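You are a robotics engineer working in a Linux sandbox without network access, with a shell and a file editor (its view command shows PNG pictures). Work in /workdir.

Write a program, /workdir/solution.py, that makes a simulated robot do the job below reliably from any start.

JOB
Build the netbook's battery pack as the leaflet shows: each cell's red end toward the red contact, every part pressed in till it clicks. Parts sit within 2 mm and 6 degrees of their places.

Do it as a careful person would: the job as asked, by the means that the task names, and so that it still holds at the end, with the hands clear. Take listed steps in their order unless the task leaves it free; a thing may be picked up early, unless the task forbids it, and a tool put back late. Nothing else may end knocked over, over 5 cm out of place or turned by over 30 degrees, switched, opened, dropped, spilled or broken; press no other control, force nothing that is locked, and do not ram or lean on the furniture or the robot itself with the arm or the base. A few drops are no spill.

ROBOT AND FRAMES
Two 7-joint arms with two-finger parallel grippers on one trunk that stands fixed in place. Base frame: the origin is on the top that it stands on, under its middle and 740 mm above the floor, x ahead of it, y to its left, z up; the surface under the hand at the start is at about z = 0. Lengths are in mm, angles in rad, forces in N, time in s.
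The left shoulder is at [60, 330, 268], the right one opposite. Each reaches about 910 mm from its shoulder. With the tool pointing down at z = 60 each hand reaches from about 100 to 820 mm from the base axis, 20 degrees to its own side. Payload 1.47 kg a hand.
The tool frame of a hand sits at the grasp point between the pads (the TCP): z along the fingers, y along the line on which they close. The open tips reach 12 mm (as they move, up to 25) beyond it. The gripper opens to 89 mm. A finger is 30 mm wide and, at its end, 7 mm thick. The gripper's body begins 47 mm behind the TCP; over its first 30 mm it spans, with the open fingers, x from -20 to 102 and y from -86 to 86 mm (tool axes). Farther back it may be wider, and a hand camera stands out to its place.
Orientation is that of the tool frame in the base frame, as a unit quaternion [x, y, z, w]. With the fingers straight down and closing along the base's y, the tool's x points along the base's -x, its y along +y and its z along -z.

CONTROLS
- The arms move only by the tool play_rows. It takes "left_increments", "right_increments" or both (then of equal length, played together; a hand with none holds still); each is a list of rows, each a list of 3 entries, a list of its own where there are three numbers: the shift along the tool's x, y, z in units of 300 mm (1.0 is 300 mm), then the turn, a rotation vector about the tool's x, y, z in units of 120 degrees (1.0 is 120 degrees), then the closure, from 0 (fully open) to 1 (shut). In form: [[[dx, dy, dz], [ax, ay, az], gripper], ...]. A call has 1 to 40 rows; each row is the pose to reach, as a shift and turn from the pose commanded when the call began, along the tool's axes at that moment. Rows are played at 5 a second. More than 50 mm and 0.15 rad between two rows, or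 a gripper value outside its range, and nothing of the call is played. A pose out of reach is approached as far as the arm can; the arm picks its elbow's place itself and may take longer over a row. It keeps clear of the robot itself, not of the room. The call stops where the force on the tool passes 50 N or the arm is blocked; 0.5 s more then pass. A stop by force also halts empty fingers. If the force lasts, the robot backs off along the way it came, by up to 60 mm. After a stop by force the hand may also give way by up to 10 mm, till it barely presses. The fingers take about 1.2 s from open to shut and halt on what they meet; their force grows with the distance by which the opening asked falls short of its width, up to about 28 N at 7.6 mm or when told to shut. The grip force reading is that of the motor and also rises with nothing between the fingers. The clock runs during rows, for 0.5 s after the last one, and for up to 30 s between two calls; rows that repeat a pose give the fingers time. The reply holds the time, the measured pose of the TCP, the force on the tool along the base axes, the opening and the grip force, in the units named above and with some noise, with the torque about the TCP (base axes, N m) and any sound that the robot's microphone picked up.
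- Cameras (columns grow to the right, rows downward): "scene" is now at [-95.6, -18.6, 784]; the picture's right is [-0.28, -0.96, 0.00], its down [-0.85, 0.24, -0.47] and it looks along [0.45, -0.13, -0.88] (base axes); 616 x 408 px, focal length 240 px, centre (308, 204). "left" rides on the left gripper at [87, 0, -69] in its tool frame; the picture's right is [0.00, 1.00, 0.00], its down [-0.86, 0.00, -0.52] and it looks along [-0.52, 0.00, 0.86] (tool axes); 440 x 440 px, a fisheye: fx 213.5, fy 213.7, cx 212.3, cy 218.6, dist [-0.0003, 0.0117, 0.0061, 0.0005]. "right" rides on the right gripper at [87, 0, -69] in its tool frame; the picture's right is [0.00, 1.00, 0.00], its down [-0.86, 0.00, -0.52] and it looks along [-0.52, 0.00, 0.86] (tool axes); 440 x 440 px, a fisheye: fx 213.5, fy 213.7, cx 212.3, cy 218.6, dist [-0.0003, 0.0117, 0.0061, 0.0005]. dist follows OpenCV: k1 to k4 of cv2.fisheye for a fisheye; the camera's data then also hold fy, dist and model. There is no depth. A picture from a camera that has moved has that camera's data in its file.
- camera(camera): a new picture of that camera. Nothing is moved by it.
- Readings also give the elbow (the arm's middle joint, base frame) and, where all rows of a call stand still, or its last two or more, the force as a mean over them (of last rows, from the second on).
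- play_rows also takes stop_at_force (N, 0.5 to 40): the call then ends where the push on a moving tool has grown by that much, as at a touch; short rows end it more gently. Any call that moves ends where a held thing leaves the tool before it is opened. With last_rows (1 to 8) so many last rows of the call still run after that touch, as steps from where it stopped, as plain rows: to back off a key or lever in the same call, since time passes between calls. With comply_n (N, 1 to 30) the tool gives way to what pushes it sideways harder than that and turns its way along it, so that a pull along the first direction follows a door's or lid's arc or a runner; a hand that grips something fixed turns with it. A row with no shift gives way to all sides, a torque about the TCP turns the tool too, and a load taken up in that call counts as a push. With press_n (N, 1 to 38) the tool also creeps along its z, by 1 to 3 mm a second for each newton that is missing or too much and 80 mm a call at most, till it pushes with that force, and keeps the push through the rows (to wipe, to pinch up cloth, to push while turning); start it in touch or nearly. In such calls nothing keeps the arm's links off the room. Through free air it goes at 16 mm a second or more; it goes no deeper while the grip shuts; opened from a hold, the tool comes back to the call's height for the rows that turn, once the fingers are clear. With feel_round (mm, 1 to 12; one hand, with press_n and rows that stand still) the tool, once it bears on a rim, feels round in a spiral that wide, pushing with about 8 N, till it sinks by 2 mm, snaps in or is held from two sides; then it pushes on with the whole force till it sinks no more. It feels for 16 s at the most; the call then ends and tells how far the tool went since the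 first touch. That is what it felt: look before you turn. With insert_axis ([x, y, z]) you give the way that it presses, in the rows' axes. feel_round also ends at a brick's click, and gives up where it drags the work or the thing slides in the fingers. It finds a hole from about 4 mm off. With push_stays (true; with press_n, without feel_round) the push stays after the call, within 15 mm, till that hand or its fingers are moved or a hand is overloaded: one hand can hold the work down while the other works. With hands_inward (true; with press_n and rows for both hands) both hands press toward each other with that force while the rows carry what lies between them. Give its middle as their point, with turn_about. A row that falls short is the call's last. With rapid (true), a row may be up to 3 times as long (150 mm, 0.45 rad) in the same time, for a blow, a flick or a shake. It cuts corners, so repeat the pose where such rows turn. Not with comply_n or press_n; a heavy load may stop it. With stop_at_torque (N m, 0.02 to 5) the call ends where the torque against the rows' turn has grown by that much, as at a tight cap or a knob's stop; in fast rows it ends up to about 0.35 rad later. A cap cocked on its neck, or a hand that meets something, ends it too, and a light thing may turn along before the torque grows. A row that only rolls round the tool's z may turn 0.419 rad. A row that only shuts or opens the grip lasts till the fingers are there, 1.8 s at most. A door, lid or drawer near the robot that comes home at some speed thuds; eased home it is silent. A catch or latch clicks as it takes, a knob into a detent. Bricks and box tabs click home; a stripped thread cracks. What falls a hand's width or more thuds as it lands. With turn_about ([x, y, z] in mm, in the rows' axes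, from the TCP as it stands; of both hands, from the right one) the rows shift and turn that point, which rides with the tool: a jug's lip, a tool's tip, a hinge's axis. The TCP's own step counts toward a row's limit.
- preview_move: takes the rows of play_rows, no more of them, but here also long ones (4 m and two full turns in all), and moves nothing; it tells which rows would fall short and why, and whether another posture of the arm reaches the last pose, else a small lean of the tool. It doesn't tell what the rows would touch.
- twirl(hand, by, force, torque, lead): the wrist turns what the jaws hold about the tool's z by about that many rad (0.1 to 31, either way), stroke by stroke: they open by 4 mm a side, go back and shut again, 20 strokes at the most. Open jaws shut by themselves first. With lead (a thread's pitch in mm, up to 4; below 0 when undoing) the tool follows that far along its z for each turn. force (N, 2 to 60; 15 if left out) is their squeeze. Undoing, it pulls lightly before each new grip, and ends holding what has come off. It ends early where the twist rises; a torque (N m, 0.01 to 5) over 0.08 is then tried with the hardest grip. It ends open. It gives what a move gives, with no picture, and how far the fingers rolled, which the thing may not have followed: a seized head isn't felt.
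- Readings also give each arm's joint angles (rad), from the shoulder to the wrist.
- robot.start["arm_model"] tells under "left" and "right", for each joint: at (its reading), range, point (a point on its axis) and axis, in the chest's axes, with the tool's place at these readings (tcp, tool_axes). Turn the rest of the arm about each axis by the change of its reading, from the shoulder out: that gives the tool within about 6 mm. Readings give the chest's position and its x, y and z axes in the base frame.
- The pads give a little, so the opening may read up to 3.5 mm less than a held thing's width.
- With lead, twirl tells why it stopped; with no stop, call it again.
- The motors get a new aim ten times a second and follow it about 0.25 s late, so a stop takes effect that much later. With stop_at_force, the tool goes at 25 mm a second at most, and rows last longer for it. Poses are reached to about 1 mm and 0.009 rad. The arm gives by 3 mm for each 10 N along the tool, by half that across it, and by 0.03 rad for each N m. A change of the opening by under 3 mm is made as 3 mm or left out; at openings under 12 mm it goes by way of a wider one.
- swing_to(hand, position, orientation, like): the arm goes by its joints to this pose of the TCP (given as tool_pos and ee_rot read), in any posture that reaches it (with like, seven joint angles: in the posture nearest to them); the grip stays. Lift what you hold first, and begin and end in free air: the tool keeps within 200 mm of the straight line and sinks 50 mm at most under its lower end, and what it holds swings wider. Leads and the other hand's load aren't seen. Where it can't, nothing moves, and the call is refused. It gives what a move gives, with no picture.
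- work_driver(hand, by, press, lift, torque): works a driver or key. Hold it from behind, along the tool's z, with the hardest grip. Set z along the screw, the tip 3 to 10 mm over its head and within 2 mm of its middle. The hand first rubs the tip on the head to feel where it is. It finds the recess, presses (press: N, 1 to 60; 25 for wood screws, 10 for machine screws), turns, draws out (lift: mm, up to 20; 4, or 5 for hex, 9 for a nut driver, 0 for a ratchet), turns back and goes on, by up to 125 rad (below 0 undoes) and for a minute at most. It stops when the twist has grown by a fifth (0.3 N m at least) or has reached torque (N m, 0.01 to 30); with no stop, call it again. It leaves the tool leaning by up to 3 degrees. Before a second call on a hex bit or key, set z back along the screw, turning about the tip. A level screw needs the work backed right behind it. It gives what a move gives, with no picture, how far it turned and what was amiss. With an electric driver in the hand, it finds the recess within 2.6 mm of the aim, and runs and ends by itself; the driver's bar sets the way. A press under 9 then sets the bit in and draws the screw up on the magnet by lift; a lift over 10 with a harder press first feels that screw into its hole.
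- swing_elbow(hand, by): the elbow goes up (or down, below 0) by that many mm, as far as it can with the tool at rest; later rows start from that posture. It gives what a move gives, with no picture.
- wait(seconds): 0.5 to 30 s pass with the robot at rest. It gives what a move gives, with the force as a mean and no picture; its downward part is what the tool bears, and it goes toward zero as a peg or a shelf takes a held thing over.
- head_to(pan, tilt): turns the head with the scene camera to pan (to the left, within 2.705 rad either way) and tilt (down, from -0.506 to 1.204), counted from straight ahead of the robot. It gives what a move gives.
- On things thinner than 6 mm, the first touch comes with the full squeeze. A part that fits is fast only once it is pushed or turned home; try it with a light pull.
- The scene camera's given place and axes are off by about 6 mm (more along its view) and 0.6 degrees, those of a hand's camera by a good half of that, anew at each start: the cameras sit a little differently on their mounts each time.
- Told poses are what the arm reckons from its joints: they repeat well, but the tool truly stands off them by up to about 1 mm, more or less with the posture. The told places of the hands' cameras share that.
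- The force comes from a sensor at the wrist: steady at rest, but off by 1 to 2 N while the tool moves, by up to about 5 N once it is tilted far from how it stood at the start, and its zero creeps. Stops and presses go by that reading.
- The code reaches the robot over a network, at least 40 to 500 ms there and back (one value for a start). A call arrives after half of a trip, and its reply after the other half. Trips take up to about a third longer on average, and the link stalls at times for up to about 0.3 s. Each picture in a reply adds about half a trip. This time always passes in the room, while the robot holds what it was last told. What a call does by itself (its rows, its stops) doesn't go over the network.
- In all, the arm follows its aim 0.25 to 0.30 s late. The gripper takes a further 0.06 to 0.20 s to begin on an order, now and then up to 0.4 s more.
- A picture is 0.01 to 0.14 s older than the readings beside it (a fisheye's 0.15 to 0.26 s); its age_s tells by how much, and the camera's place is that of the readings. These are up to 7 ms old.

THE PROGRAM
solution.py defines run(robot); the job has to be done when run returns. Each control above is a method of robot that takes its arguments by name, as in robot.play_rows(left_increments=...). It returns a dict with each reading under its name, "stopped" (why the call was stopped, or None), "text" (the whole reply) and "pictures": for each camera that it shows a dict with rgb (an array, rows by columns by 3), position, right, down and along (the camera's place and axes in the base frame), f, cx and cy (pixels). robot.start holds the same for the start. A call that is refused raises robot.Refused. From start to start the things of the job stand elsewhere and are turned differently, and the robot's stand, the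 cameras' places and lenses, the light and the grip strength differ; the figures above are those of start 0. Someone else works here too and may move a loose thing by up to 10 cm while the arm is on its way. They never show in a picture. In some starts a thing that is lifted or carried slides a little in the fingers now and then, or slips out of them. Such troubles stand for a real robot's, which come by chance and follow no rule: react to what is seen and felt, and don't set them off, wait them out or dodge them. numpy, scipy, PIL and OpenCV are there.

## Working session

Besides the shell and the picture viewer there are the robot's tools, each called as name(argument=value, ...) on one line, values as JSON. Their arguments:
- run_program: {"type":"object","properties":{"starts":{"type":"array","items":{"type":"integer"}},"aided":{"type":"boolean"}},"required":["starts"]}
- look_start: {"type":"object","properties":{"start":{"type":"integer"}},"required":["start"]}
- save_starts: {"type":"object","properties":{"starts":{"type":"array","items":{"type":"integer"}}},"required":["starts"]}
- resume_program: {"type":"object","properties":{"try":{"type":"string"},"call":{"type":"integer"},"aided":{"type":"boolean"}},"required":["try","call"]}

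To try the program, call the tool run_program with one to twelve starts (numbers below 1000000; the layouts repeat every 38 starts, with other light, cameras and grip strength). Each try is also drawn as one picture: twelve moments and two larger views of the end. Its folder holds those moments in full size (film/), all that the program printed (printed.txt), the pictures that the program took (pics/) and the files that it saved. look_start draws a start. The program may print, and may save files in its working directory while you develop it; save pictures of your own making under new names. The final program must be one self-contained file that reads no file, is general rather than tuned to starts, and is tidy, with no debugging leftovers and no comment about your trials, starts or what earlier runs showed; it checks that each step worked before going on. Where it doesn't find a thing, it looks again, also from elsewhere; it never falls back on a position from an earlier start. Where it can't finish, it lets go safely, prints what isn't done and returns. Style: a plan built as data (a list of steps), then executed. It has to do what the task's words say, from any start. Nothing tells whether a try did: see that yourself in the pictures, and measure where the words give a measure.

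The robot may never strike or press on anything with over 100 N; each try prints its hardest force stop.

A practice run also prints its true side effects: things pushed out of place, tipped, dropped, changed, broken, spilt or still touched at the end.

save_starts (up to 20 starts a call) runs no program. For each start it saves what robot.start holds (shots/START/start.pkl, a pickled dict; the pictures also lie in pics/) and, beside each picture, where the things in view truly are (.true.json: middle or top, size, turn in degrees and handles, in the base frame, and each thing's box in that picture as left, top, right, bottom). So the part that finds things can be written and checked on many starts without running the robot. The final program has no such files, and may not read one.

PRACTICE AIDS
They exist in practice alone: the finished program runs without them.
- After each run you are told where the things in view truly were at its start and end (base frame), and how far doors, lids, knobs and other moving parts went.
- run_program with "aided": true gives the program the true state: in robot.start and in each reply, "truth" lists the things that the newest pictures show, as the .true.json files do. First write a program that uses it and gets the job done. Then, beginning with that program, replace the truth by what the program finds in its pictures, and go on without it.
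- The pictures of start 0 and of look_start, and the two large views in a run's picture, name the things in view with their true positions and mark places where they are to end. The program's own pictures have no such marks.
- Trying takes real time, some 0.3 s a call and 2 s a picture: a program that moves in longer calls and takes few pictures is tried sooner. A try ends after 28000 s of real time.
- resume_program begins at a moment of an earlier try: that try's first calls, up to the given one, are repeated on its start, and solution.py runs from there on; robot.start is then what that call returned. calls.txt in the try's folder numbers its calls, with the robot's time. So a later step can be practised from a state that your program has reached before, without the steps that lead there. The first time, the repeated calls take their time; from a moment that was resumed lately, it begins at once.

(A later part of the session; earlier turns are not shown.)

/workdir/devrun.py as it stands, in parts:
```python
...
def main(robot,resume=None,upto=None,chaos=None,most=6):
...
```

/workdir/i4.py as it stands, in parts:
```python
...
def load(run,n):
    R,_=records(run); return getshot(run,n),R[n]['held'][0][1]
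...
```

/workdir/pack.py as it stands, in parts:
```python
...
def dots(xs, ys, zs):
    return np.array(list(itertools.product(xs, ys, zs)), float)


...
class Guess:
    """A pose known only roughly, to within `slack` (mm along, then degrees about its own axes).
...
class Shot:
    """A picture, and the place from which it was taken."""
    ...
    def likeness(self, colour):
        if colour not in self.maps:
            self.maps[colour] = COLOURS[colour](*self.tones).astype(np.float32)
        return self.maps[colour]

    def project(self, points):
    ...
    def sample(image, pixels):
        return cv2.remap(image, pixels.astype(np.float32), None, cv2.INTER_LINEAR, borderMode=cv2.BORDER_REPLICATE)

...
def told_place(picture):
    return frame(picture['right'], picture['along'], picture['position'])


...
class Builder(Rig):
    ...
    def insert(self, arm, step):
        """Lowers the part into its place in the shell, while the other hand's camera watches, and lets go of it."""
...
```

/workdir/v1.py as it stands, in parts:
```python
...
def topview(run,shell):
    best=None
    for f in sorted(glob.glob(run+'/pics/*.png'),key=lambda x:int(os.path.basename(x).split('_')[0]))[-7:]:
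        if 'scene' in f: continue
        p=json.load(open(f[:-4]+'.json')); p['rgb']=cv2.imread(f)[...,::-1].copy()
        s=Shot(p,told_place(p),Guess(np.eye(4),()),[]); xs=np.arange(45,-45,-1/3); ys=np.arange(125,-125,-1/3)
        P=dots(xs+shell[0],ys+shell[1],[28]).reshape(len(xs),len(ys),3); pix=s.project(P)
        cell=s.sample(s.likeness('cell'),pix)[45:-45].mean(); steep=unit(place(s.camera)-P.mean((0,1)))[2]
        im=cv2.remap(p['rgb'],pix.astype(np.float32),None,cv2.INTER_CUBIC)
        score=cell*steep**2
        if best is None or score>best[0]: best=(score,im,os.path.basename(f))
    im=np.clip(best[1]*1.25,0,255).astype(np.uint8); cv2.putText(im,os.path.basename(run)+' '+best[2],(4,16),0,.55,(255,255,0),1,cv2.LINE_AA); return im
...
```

View /tmp/a.png

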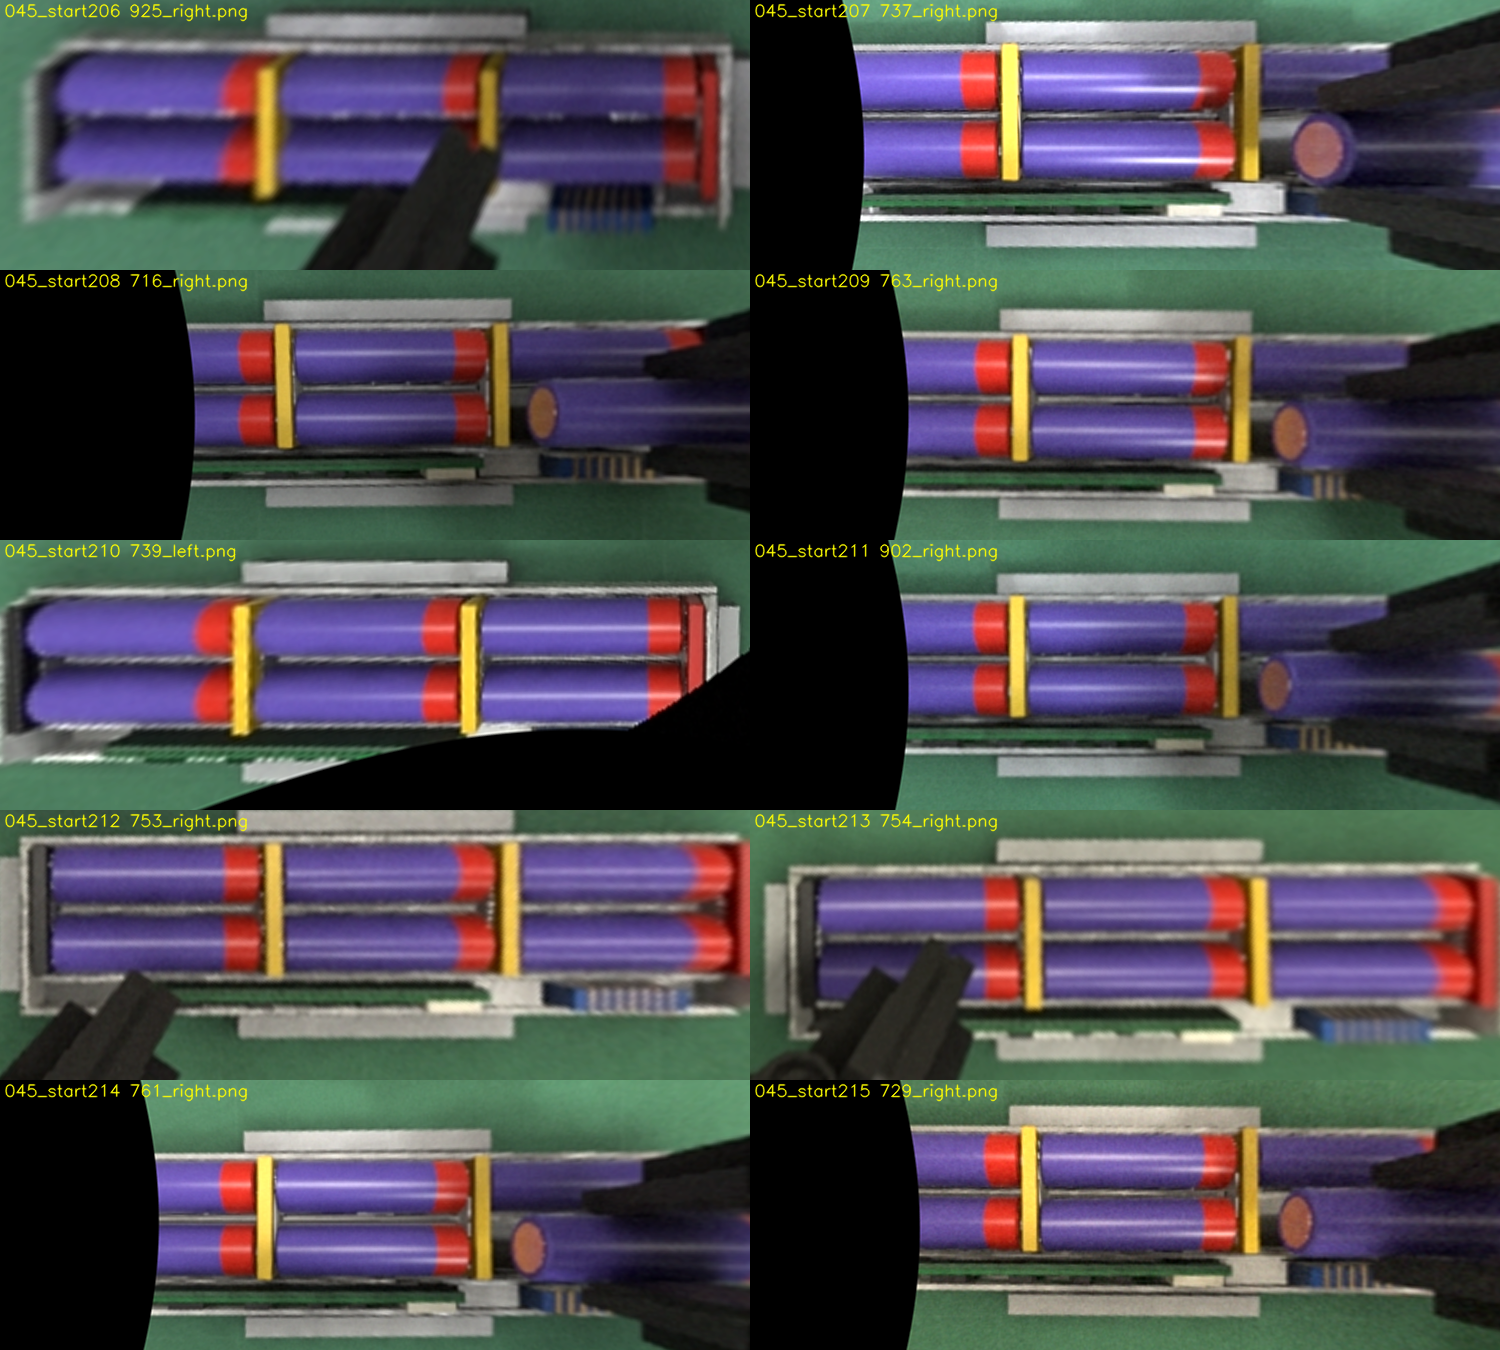

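View /workdir/runs/045_start211/film.png

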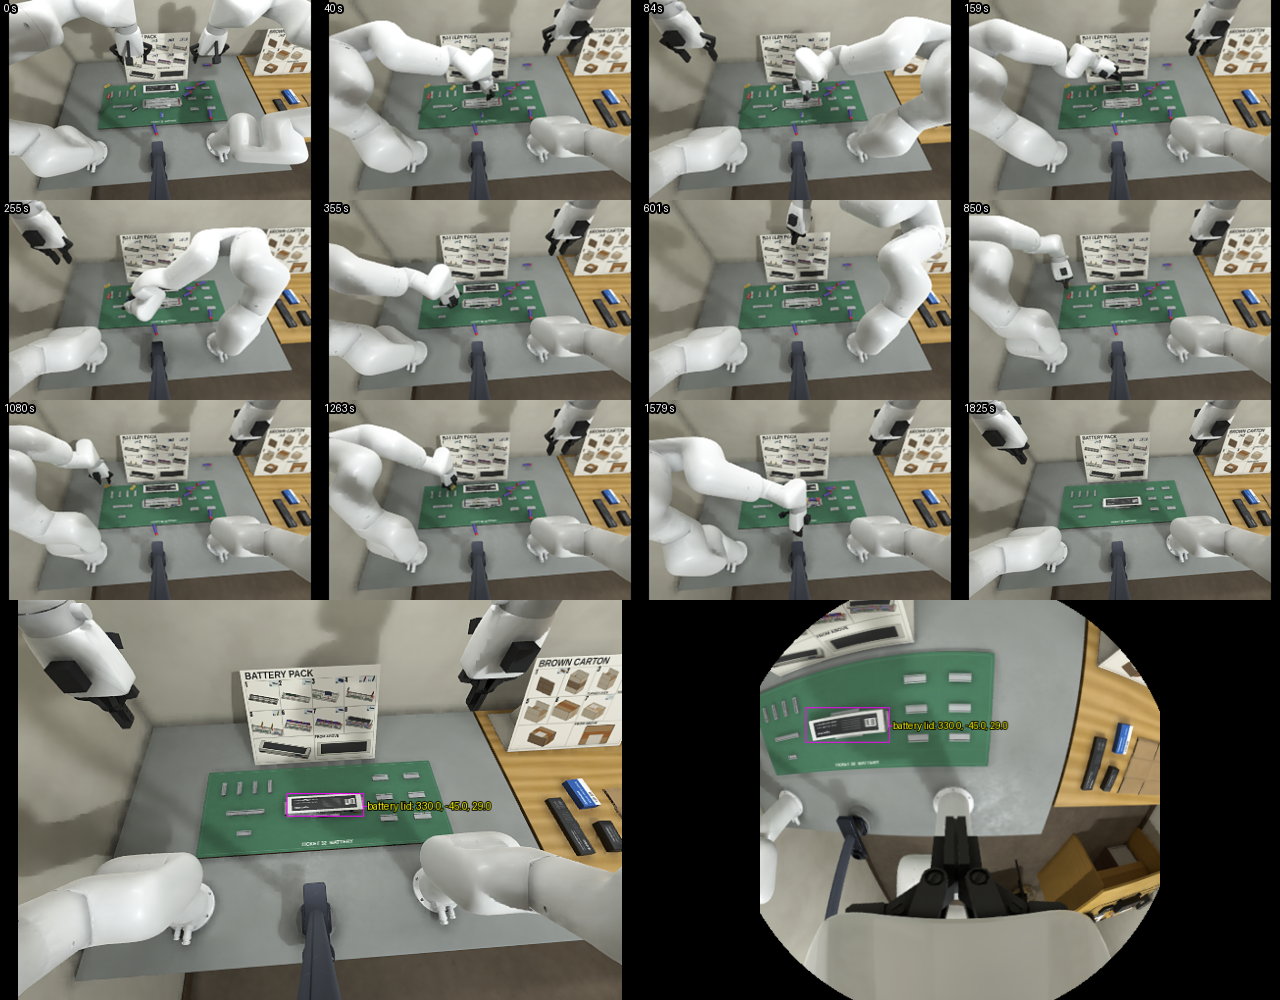

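```bash
cd /workdir; export OMP_NUM_THREADS=1; cat > v2.py <<'P'
import sys,glob,json,os
from pack import *
rows=[]
for a in sys.argv[1:]:
    run,shell=a.split(':'); shell=eval(shell); ims=[]
    for f in sorted(glob.glob('runs/'+run+'/pics/*.png'),key=lambda x:int(os.path.basename(x).split('_')[0]))[-5:-1]:
        p=json.load(open(f[:-4]+'.json')); p['rgb']=cv2.imread(f)[...,::-1].copy()
        s=Shot(p,told_place(p),Guess(np.eye(4),()),[]); xs=np.arange(45,-45,-1/2.8); ys=np.arange(130,-130,-1/2.8)
        P=dots(xs+shell[0],ys+shell[1],[28]).reshape(len(xs),len(ys),3); pix=s.project(P)
        im=np.clip(cv2.remap(p['rgb'],pix.astype(np.float32),None,cv2.INTER_CUBIC)*1.25,0,255).astype(np.uint8)
        cv2.putText(im,run+' '+os.path.basename(f),(4,16),0,.55,(255,255,0),1,cv2.LINE_AA); ims.append((s.sample(s.likeness('cell'),pix)[45:-45].mean(),im))
    rows.append(np.hstack([im for _,im in sorted(ims,key=lambda x:-x[0])[:2]]))
cv2.imwrite('/tmp/a.png',np.vstack(rows)[...,::-1])
P
python3 v2.py 045_start207:330,55 045_start209:330,5 045_start210:330,55 045_start214:330,55 045_start215:280,5
```

```text
(no output)
```

View /tmp/a.png

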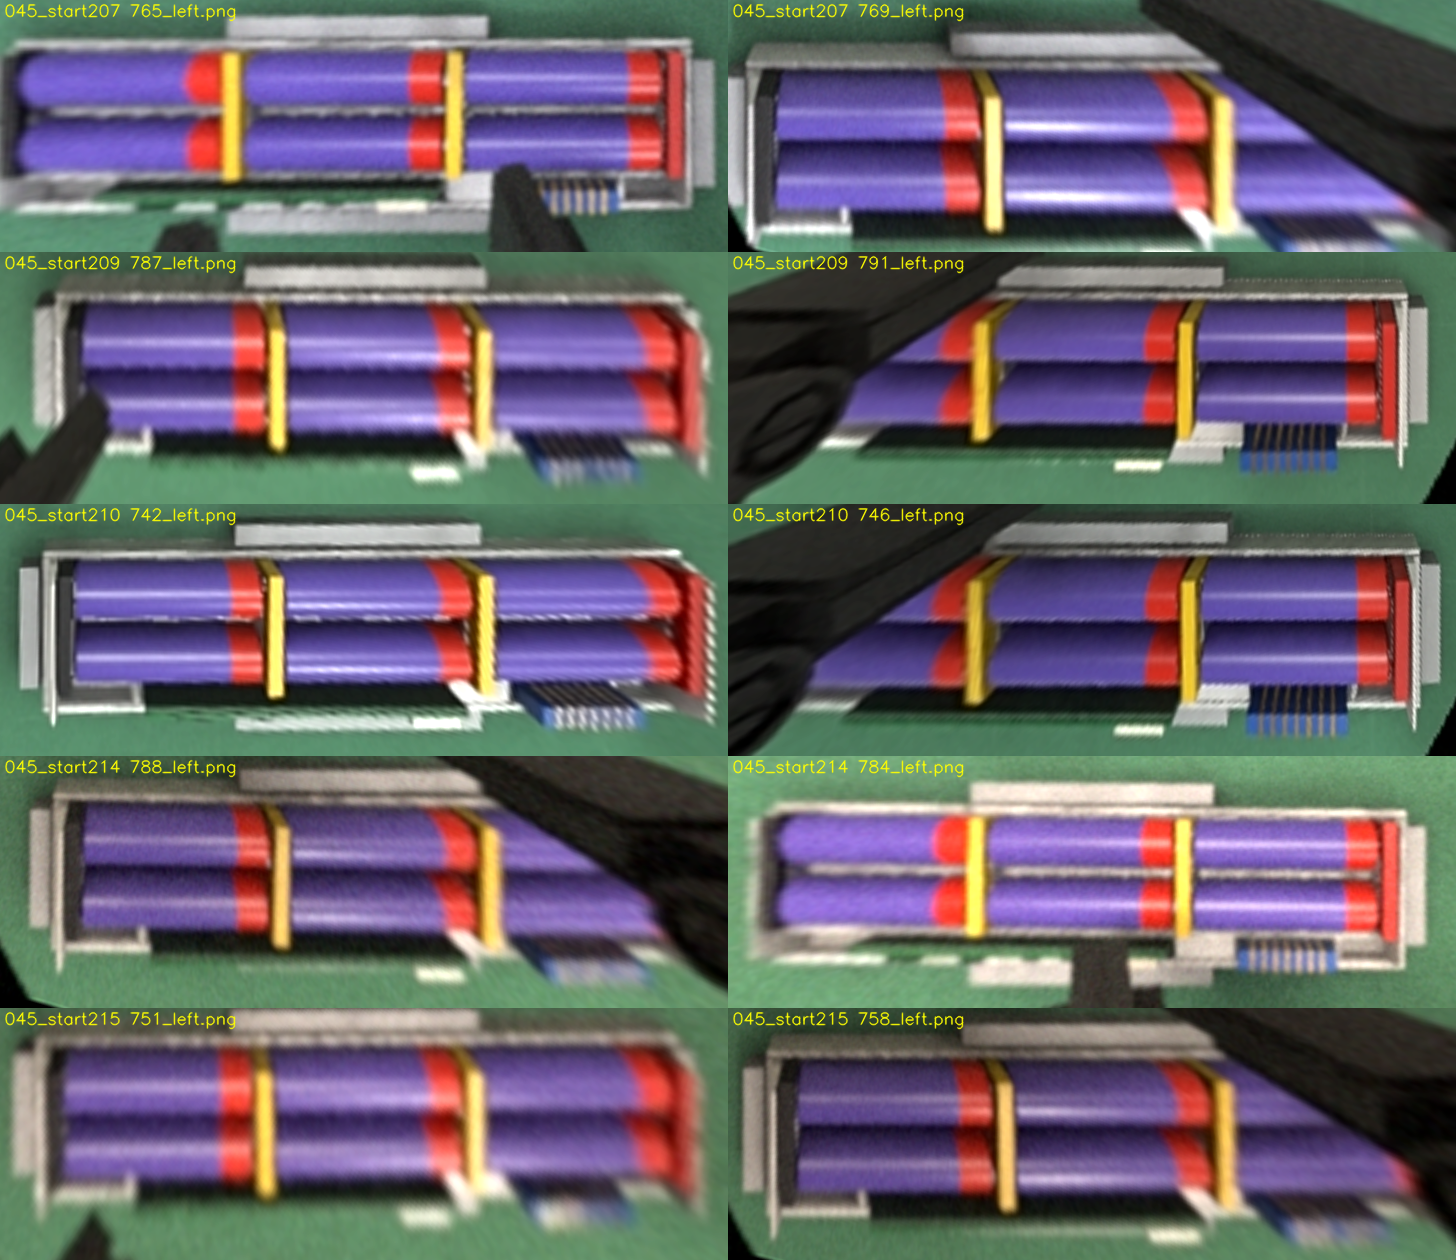

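View /tmp/a.png

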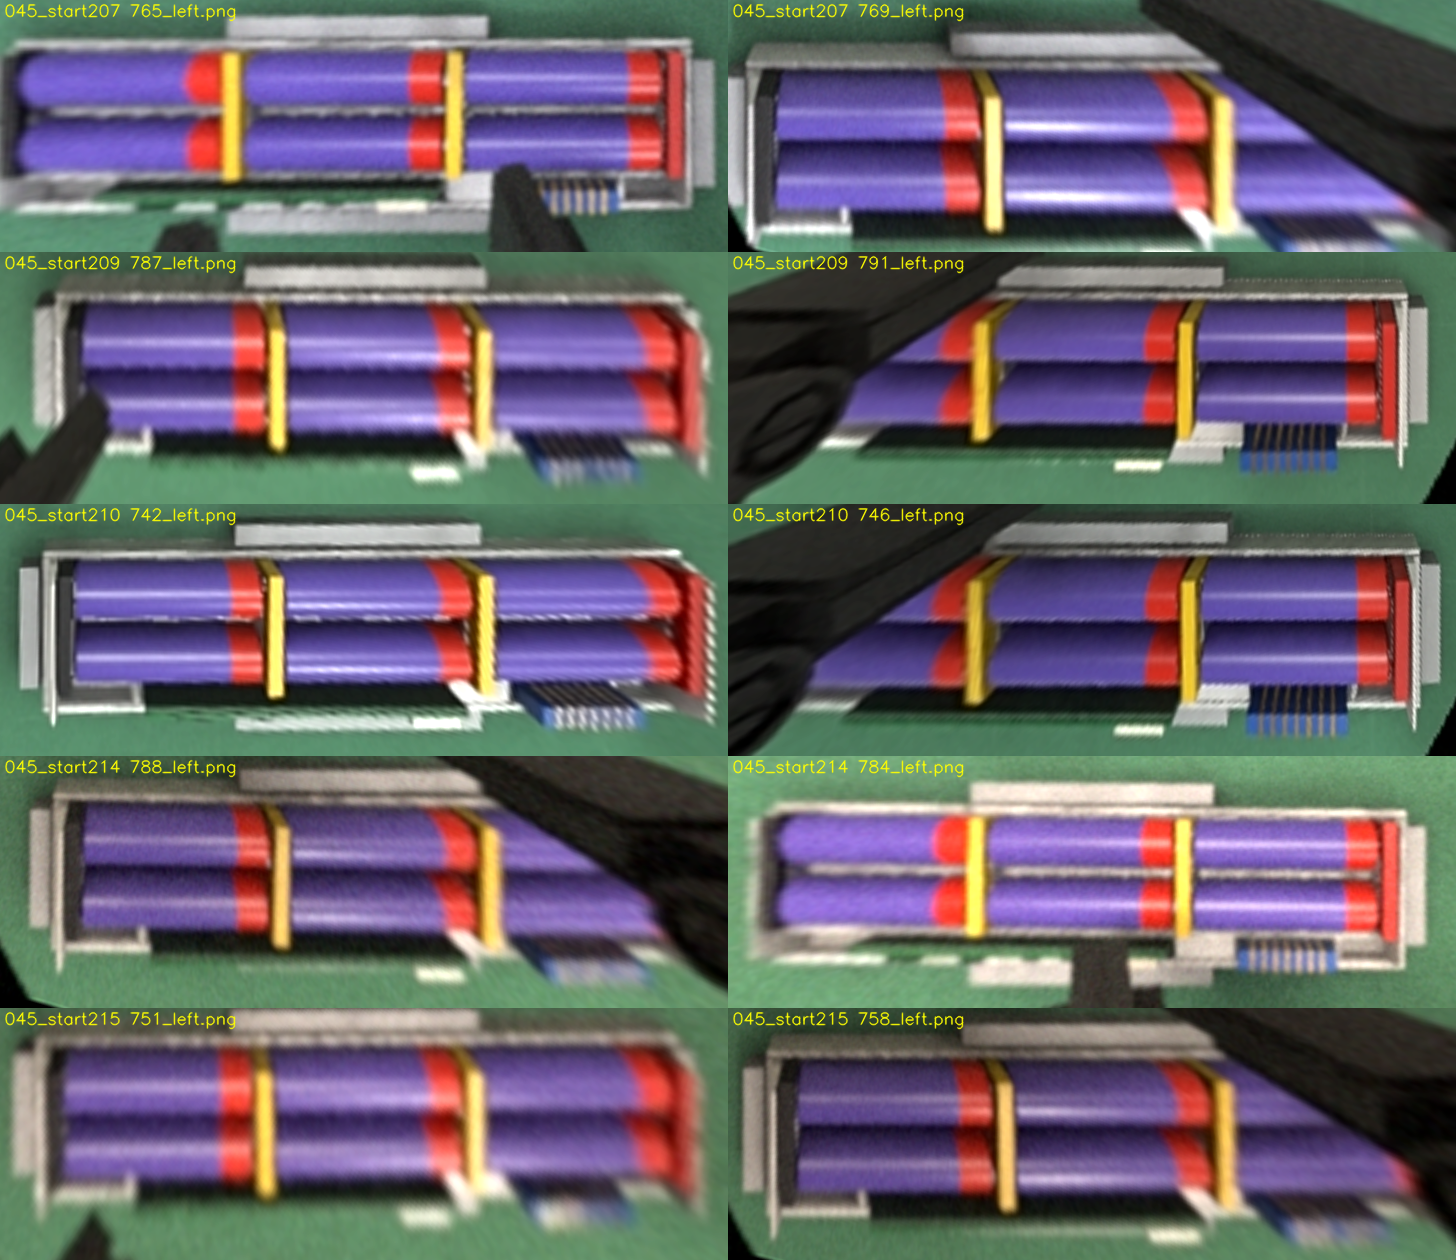

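```bash
cd /workdir; export OMP_NUM_THREADS=1; sed -i 's/Guess(np.eye(4),()),\[\])/Guess(np.eye(4),()),[block((1,1,1),(0,0,-999))])/' v3.py; python3 v3.py 045_start211 407,296,15 200 520
```

```text
(no output)
```

View /tmp/a.png

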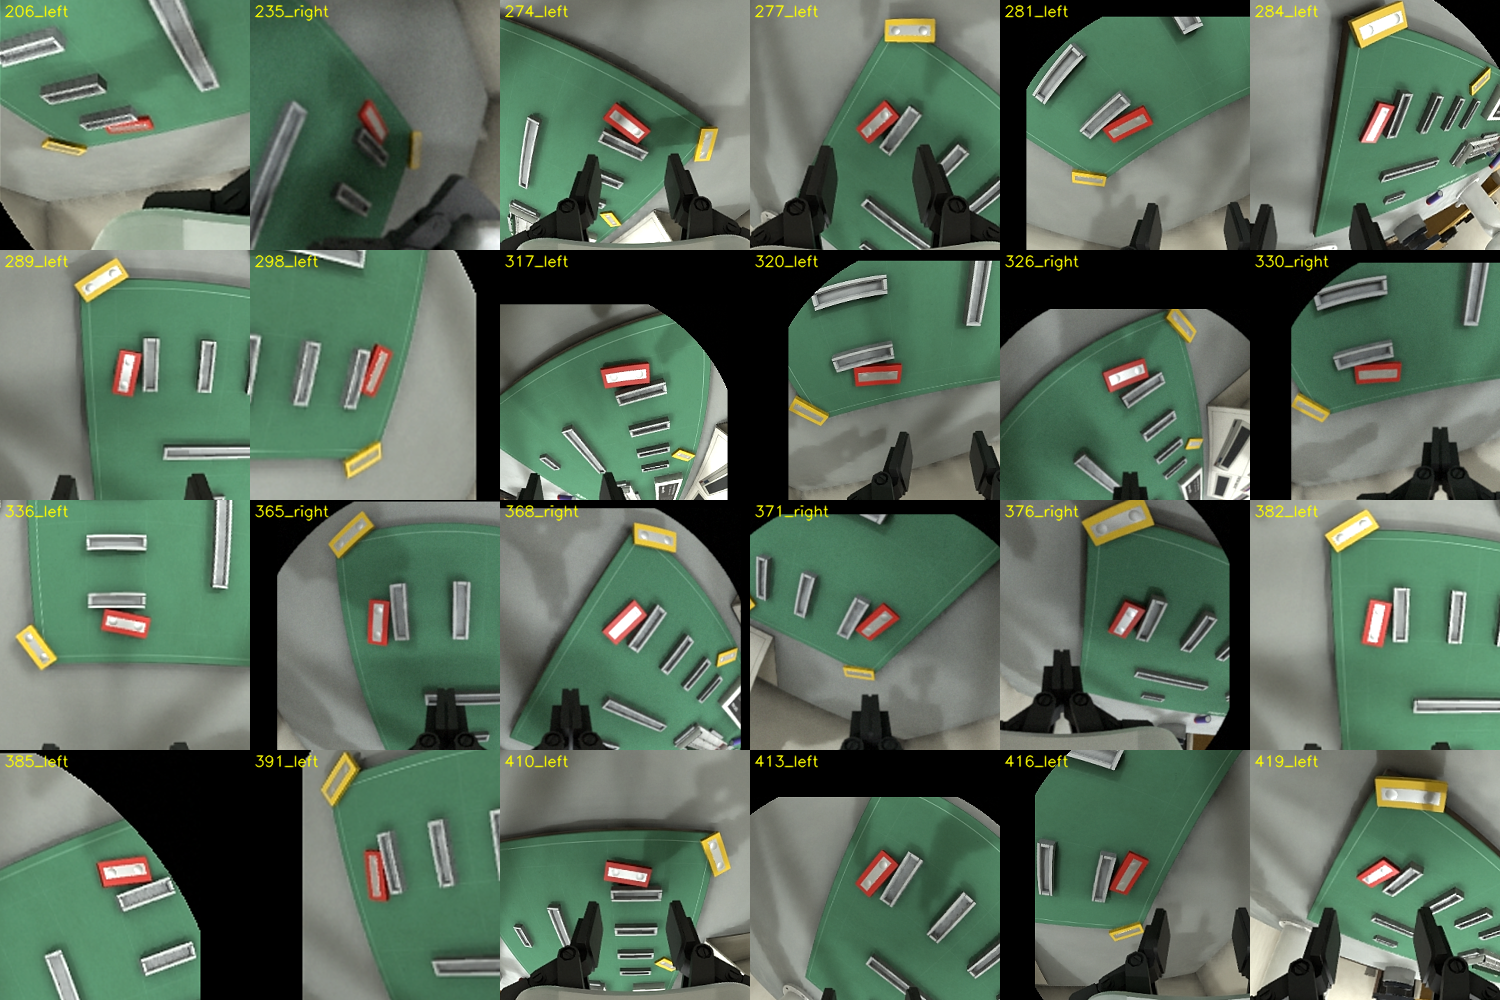

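```bash
cd /workdir; cp solution.py final_045.py; cat > solution.py <<'E'
import sys; sys.path.insert(0,'/workdir')
import devrun
def run(robot): devrun.main(robot,upto=4)
E
```

```text
(no output)
```

run_program(starts=[211,206,214], aided=true)

```text
start 211: the program ran to its end; ended at 639 s after 331 calls; force stops 0; side effects: none; picture: runs/046_start211/film.png
truly, at the start (base frame, mm): black contact middle [302.0, 126.0, 15.0], turned 29.0 degrees; link contact middle [464.0, 142.0, 15.0], turned 46.0 degrees; link contact middle [489.0, 316.0, 15.0], turned -28.0 degrees; red contact middle [407.0, 296.0, 15.0], turned 77.0 degrees; lithium cell middle [424.0, -240.0, 26.0], turned -90.0 degrees; lithium cell middle [639.0, -411.0, 9.0], turned -91.0 degrees; lithium cell middle [383.0, -214.0, 21.0], turned -65.0 degrees; lithium cell middle [461.0, -320.0, 21.0], turned 107.0 degrees; lithium cell middle [162.0, 7.0, 15.0], turned -166.0 degrees; lithium cell middle [230.0, -325.0, 21.0], turned 174.0 degrees; protection board middle [329.0, 310.0, 15.0], turned -34.0 degrees; blade connector middle [248.0, -37.0, 15.0], turned -5.0 degrees; battery lid middle [440.0, -45.0, 19.0], turned -90.0 degrees; battery shell middle [330.0, -45.0, 23.0], turned -90.0 degrees; battery leaflet middle [613.0, -29.0, 133.0], turned -90.0 degrees; green work board middle [340.0, -45.0, 10.0], turned -90.0 degrees
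truly, at the end (base frame, mm): black contact middle [336.0, 62.0, 24.0], turned -90.0 degrees; red contact middle [336.0, -153.0, 24.0], turned 90.0 degrees; lithium cell middle [424.0, -240.0, 26.0], turned -90.0 degrees; lithium cell middle [383.0, -214.0, 21.0], turned -65.0 degrees; lithium cell middle [461.0, -320.0, 21.0], turned 107.0 degrees; lithium cell middle [162.0, 8.0, 15.0], turned -166.0 degrees; lithium cell middle [230.0, -325.0, 21.0], turned 174.0 degrees; protection board middle [308.0, -20.0, 24.0], turned -90.0 degrees; blade connector middle [308.0, -117.0, 24.0], turned 90.0 degrees; battery lid middle [440.0, -45.0, 19.0], turned -90.0 degrees; battery shell middle [330.0, -45.0, 23.0], turned -90.0 degrees; green work board middle [340.0, -45.0, 10.0], turned -90.0 degrees; battery leaflet middle [613.0, -29.0, 133.0], turned -90.0 degrees
protection board: pressed in
blade connector: pressed in
black contact: pressed in
red contact: the red contact is no longer where it was
red contact: pressed in

start 206: the program ran to its end; ended at 1009 s after 475 calls; force stops 0; side effects: none; picture: runs/046_start206/film.png
truly, at the start (base frame, mm): black contact middle [280.0, 113.0, 15.0], turned -6.0 degrees; link contact middle [352.0, 146.0, 15.0], turned -95.0 degrees; link contact middle [351.0, 345.0, 11.0], turned 90.0 degrees; red contact middle [294.0, 277.0, 15.0], turned -140.0 degrees; lithium cell middle [406.0, -221.0, 21.0], turned 126.0 degrees; lithium cell middle [271.0, -417.0, 21.0], turned 161.0 degrees; lithium cell middle [310.0, -182.0, 21.0], turned 18.0 degrees; lithium cell middle [406.0, -337.0, 21.0], turned 77.0 degrees; lithium cell middle [112.0, -114.0, 15.0], turned -26.0 degrees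; lithium cell middle [162.0, -145.0, 21.0], turned 179.0 degrees; protection board middle [258.0, 331.0, 15.0], turned 173.0 degrees; blade connector middle [141.0, 263.0, 15.0], turned 25.0 degrees; battery lid middle [390.0, -45.0, 19.0], turned -90.0 degrees; battery leaflet middle [560.0, -30.0, 133.0], turned -90.0 degrees; battery shell middle [280.0, -45.0, 23.0], turned -90.0 degrees; green work board middle [290.0, -45.0, 10.0], turned -90.0 degrees
truly, at the end (base frame, mm): black contact middle [285.0, 62.0, 24.0], turned -90.0 degrees; link contact middle [352.0, 146.0, 15.0], turned -95.0 degrees; link contact middle [351.0, 345.0, 11.0], turned 90.0 degrees; red contact middle [287.0, -153.0, 24.0], turned 90.0 degrees; lithium cell middle [406.0, -221.0, 21.0], turned 126.0 degrees; lithium cell middle [271.0, -417.0, 21.0], turned 161.0 degrees; lithium cell middle [310.0, -182.0, 21.0], turned 18.0 degrees; lithium cell middle [406.0, -337.0, 21.0], turned 77.0 degrees; lithium cell middle [112.0, -114.0, 15.0], turned -26.0 degrees; lithium cell middle [162.0, -145.0, 21.0], turned 179.0 degrees; protection board middle [258.0, -21.0, 24.0], turned -89.0 degrees; blade connector middle [259.0, -118.0, 24.0], turned 90.0 degrees; battery lid middle [390.0, -45.0, 19.0], turned -90.0 degrees; battery shell middle [280.0, -45.0, 23.0], turned -90.0 degrees; green work board middle [290.0, -45.0, 10.0], turned -90.0 degrees; battery leaflet middle [560.0, -30.0, 133.0], turned -90.0 degrees
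protection board: pressed in
blade connector: the fingers met something beside the blade connector
blade connector: the fingers met something beside the blade connector
blade connector: the fingers met something beside the blade connector
blade connector: the fingers met something beside the blade connector
blade connector: the left hand cannot get there
blade connector: the fingers met something beside the blade connector
blade connector: pressed in
black contact: pressed in
red contact: pressed in

start 214: the program ran to its end; ended at 658 s after 433 calls; force stops 0; side effects: none; picture: runs/046_start214/film.png
truly, at the start (base frame, mm): black contact middle [365.0, 205.0, 15.0], turned -52.0 degrees; link contact middle [471.0, 234.0, 15.0], turned -154.0 degrees; link contact middle [469.0, 337.0, 15.0], turned 133.0 degrees; red contact middle [293.0, 356.0, 15.0], turned -82.0 degrees; lithium cell middle [387.0, -77.0, 21.0], turned 89.0 degrees; lithium cell middle [425.0, -294.0, 21.0], turned 32.0 degrees; lithium cell middle [310.0, -161.0, 21.0], turned 87.0 degrees; lithium cell middle [456.0, -193.0, 21.0], turned 65.0 degrees; lithium cell middle [165.0, -144.0, 16.0], turned 18.0 degrees; lithium cell middle [245.0, -33.0, 21.0], turned 135.0 degrees; protection board middle [413.0, 303.0, 15.0], turned 167.0 degrees; blade connector middle [176.0, 78.0, 10.0], turned 160.0 degrees; battery lid middle [440.0, 55.0, 19.0], turned -90.0 degrees; battery shell middle [330.0, 55.0, 23.0], turned -90.0 degrees; green work board middle [340.0, 55.0, 10.0], turned -90.0 degrees; battery leaflet middle [610.0, 57.0, 133.0], turned -89.0 degrees
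truly, at the end (base frame, mm): black contact middle [336.0, 162.0, 24.0], turned -90.0 degrees; link contact middle [471.0, 234.0, 15.0], turned -154.0 degrees; link contact middle [469.0, 337.0, 15.0], turned 133.0 degrees; red contact middle [335.0, -53.0, 24.0], turned 90.0 degrees; lithium cell middle [387.0, -77.0, 21.0], turned 89.0 degrees; lithium cell middle [425.0, -294.0, 21.0], turned 32.0 degrees; lithium cell middle [310.0, -161.0, 21.0], turned 87.0 degrees; lithium cell middle [456.0, -193.0, 21.0], turned 65.0 degrees; lithium cell middle [165.0, -145.0, 16.0], turned 18.0 degrees; lithium cell middle [245.0, -33.0, 21.0], turned 135.0 degrees; protection board middle [308.0, 80.0, 24.0], turned -90.0 degrees; blade connector middle [308.0, -17.0, 24.0], turned 90.0 degrees; battery lid middle [440.0, 55.0, 19.0], turned -90.0 degrees; battery shell middle [330.0, 55.0, 23.0], turned -90.0 degrees; green work board middle [340.0, 55.0, 10.0], turned -90.0 degrees; battery leaflet middle [610.0, 57.0, 133.0], turned -89.0 degrees
protection board: pressed in
blade connector: the left hand cannot get there
blade connector: the left hand cannot get there
blade connector: the left hand cannot get there
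blade connector: pressed in
black contact: pressed in
red contact: pressed in
```

```bash
cd /workdir; cp final_045.py solution.py; md5sum solution.py; grep -E "find |SETBACK|take_stock|locate" runs/046_start211/log.txt | cut -c1-190 | head -60
```

```text
050f525b973c7cbe614938d1d5c2e63e  solution.py
#0 0s take_stock 
#48 88s   find lid 0.74 [439.9, -45.4, 19.7] x[-0.0, -1.0, -0.0] z[0.0, -0.0, 1.0] err[-0.1, -0.4, 0.7] true yaw-90.0 tilt0 10s
#48 88s   find cell 0.86 [460.9, -321.3, 21.0] x[-0.3, 0.96, -0.0] z[-0.0, 0.0, 1.0] err[-0.1, -1.3, 0.0] true yaw107.0 tilt28 32s
#48 88s   find cell 0.86 [381.9, -213.8, 20.9] x[0.43, -0.9, 0.01] z[-0.0, 0.01, 1.0] err[-1.1, 0.2, -0.1] true yaw-65.0 tilt19 32s
#48 88s   find cell 0.79 [424.0, -239.6, 26.1] x[0.01, -1.0, 0.01] z[0.0, 0.01, 1.0] err[0.0, 0.4, 0.1] true yaw-90.0 tilt3 32s
#48 88s   find cell 0.77 [230.0, -325.7, 21.4] x[-0.99, 0.1, -0.0] z[-0.0, -0.0, 1.0] err[0.0, -0.7, 0.4] true yaw174.0 tilt32 32s
#48 88s   find cell 0.70 [162.8, 7.5, 16.0] x[-0.95, -0.23, -0.2] z[-0.2, -0.03, 0.98] err[0.8, 0.5, 1.0] true yaw-166.0 tilt17 32s
#48 88s   find cell 0.22 [421.6, 290.6, 20.9] x[-0.96, 0.28, -0.0] z[-0.0, 0.0, 1.0] err[259.6, 283.6, 5.9] true yaw-166.0 tilt17 32s
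#48 88s   find blade connector 0.44 [247.6, -36.7, 15.6] x[1.0, -0.09, 0.0] z[-0.09, -1.0, 0.0] err[-0.4, 0.3, 0.6] true yaw-5.0 tilt90 12s
#48 88s   find yellow contact 0.74 [488.5, 315.5, 14.5] x[-0.51, 0.86, 0.0] z[0.86, 0.51, -0.0] err[-0.5, -0.5, -0.5] true yaw-28.0 tilt90 13s
#48 88s   find yellow contact 0.63 [464.2, 142.0, 15.4] x[-0.74, 0.67, -0.0] z[0.67, 0.74, 0.0] err[0.2, 0.0, 0.4] true yaw46.0 tilt90 13s
#48 88s   find red contact 0.35 [410.9, 295.5, 32.5] x[-0.98, 0.22, -0.0] z[0.22, 0.98, 0.0] err[3.9, -0.5, 17.5] true yaw77.0 tilt90 21s
#48 88s   find black contact 0.75 [302.1, 126.4, 14.9] x[-0.5, 0.86, -0.0] z[0.86, 0.5, -0.0] err[0.1, 0.4, -0.1] true yaw29.0 tilt90 11s
#48 88s   find protection board 0.73 [329.2, 310.6, 15.9] x[-0.83, 0.56, -0.01] z[0.56, 0.83, -0.01] err[0.2, 0.6, 0.9] true yaw-34.0 tilt90 23s
#48 88s locate left 
#54 126s   find protection board 0.79 [329.8, 310.3, 16.1] x[-0.83, 0.56, -0.0] z[0.56, 0.83, 0.01] err[0.8, 0.3, 1.1] true yaw-34.0 tilt90 1s
#106 210s locate right 
#113 225s   find blade connector 0.59 [237.6, 28.4, 15.5] x[0.99, -0.13, 0.0] z[-0.13, -0.99, 0.0] err[-0.4, -0.6, 0.5] true yaw-7.0 tilt90 3s
#119 236s   find blade connector 0.47 [237.9, 28.1, 15.7] x[0.99, -0.13, 0.0] z[-0.13, -0.99, 0.0] err[-0.1, -0.9, 0.7] true yaw-7.0 tilt90 2s
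#170 313s locate left 
#177 331s   find black contact 0.61 [302.3, 125.9, 15.2] x[-0.5, 0.86, -0.0] z[0.86, 0.5, 0.0] err[0.3, -0.1, 0.2] true yaw29.0 tilt90 1s
#230 412s locate left 
#238 428s   find red contact none
#241 439s   find red contact none
#244 454s   find red contact none
#244 454s SETBACK locate the red contact is no longer where it was
#244 454s take_stock 
#271 514s   find lid 0.72 [439.7, -45.2, 19.4] x[-0.0, -1.0, 0.0] z[0.0, 0.0, 1.0] err[-0.3, -0.2, 0.4] true yaw-90.0 tilt0 8s
#271 514s   find cell 0.69 [162.7, 7.4, 15.4] x[-0.95, -0.22, -0.22] z[-0.21, -0.03, 0.98] err[0.7, -0.6, 0.4] true yaw-166.0 tilt18 29s
#271 514s   find yellow contact 0.63 [464.0, 142.1, 14.9] x[-0.74, 0.67, -0.0] z[0.67, 0.74, 0.0] err[0.0, 0.1, -0.1] true yaw46.0 tilt90 11s
#271 514s   find red contact 0.66 [407.1, 296.4, 14.9] x[-0.98, 0.2, 0.0] z[0.2, 0.98, 0.0] err[0.1, 0.4, -0.1] true yaw77.0 tilt90 8s
#271 514s locate left 
#277 554s   find red contact 0.71 [407.1, 295.9, 14.9] x[-0.98, 0.2, -0.0] z[0.2, 0.98, -0.0] err[0.1, -0.1, -0.1] true yaw77.0 tilt90 1s
```

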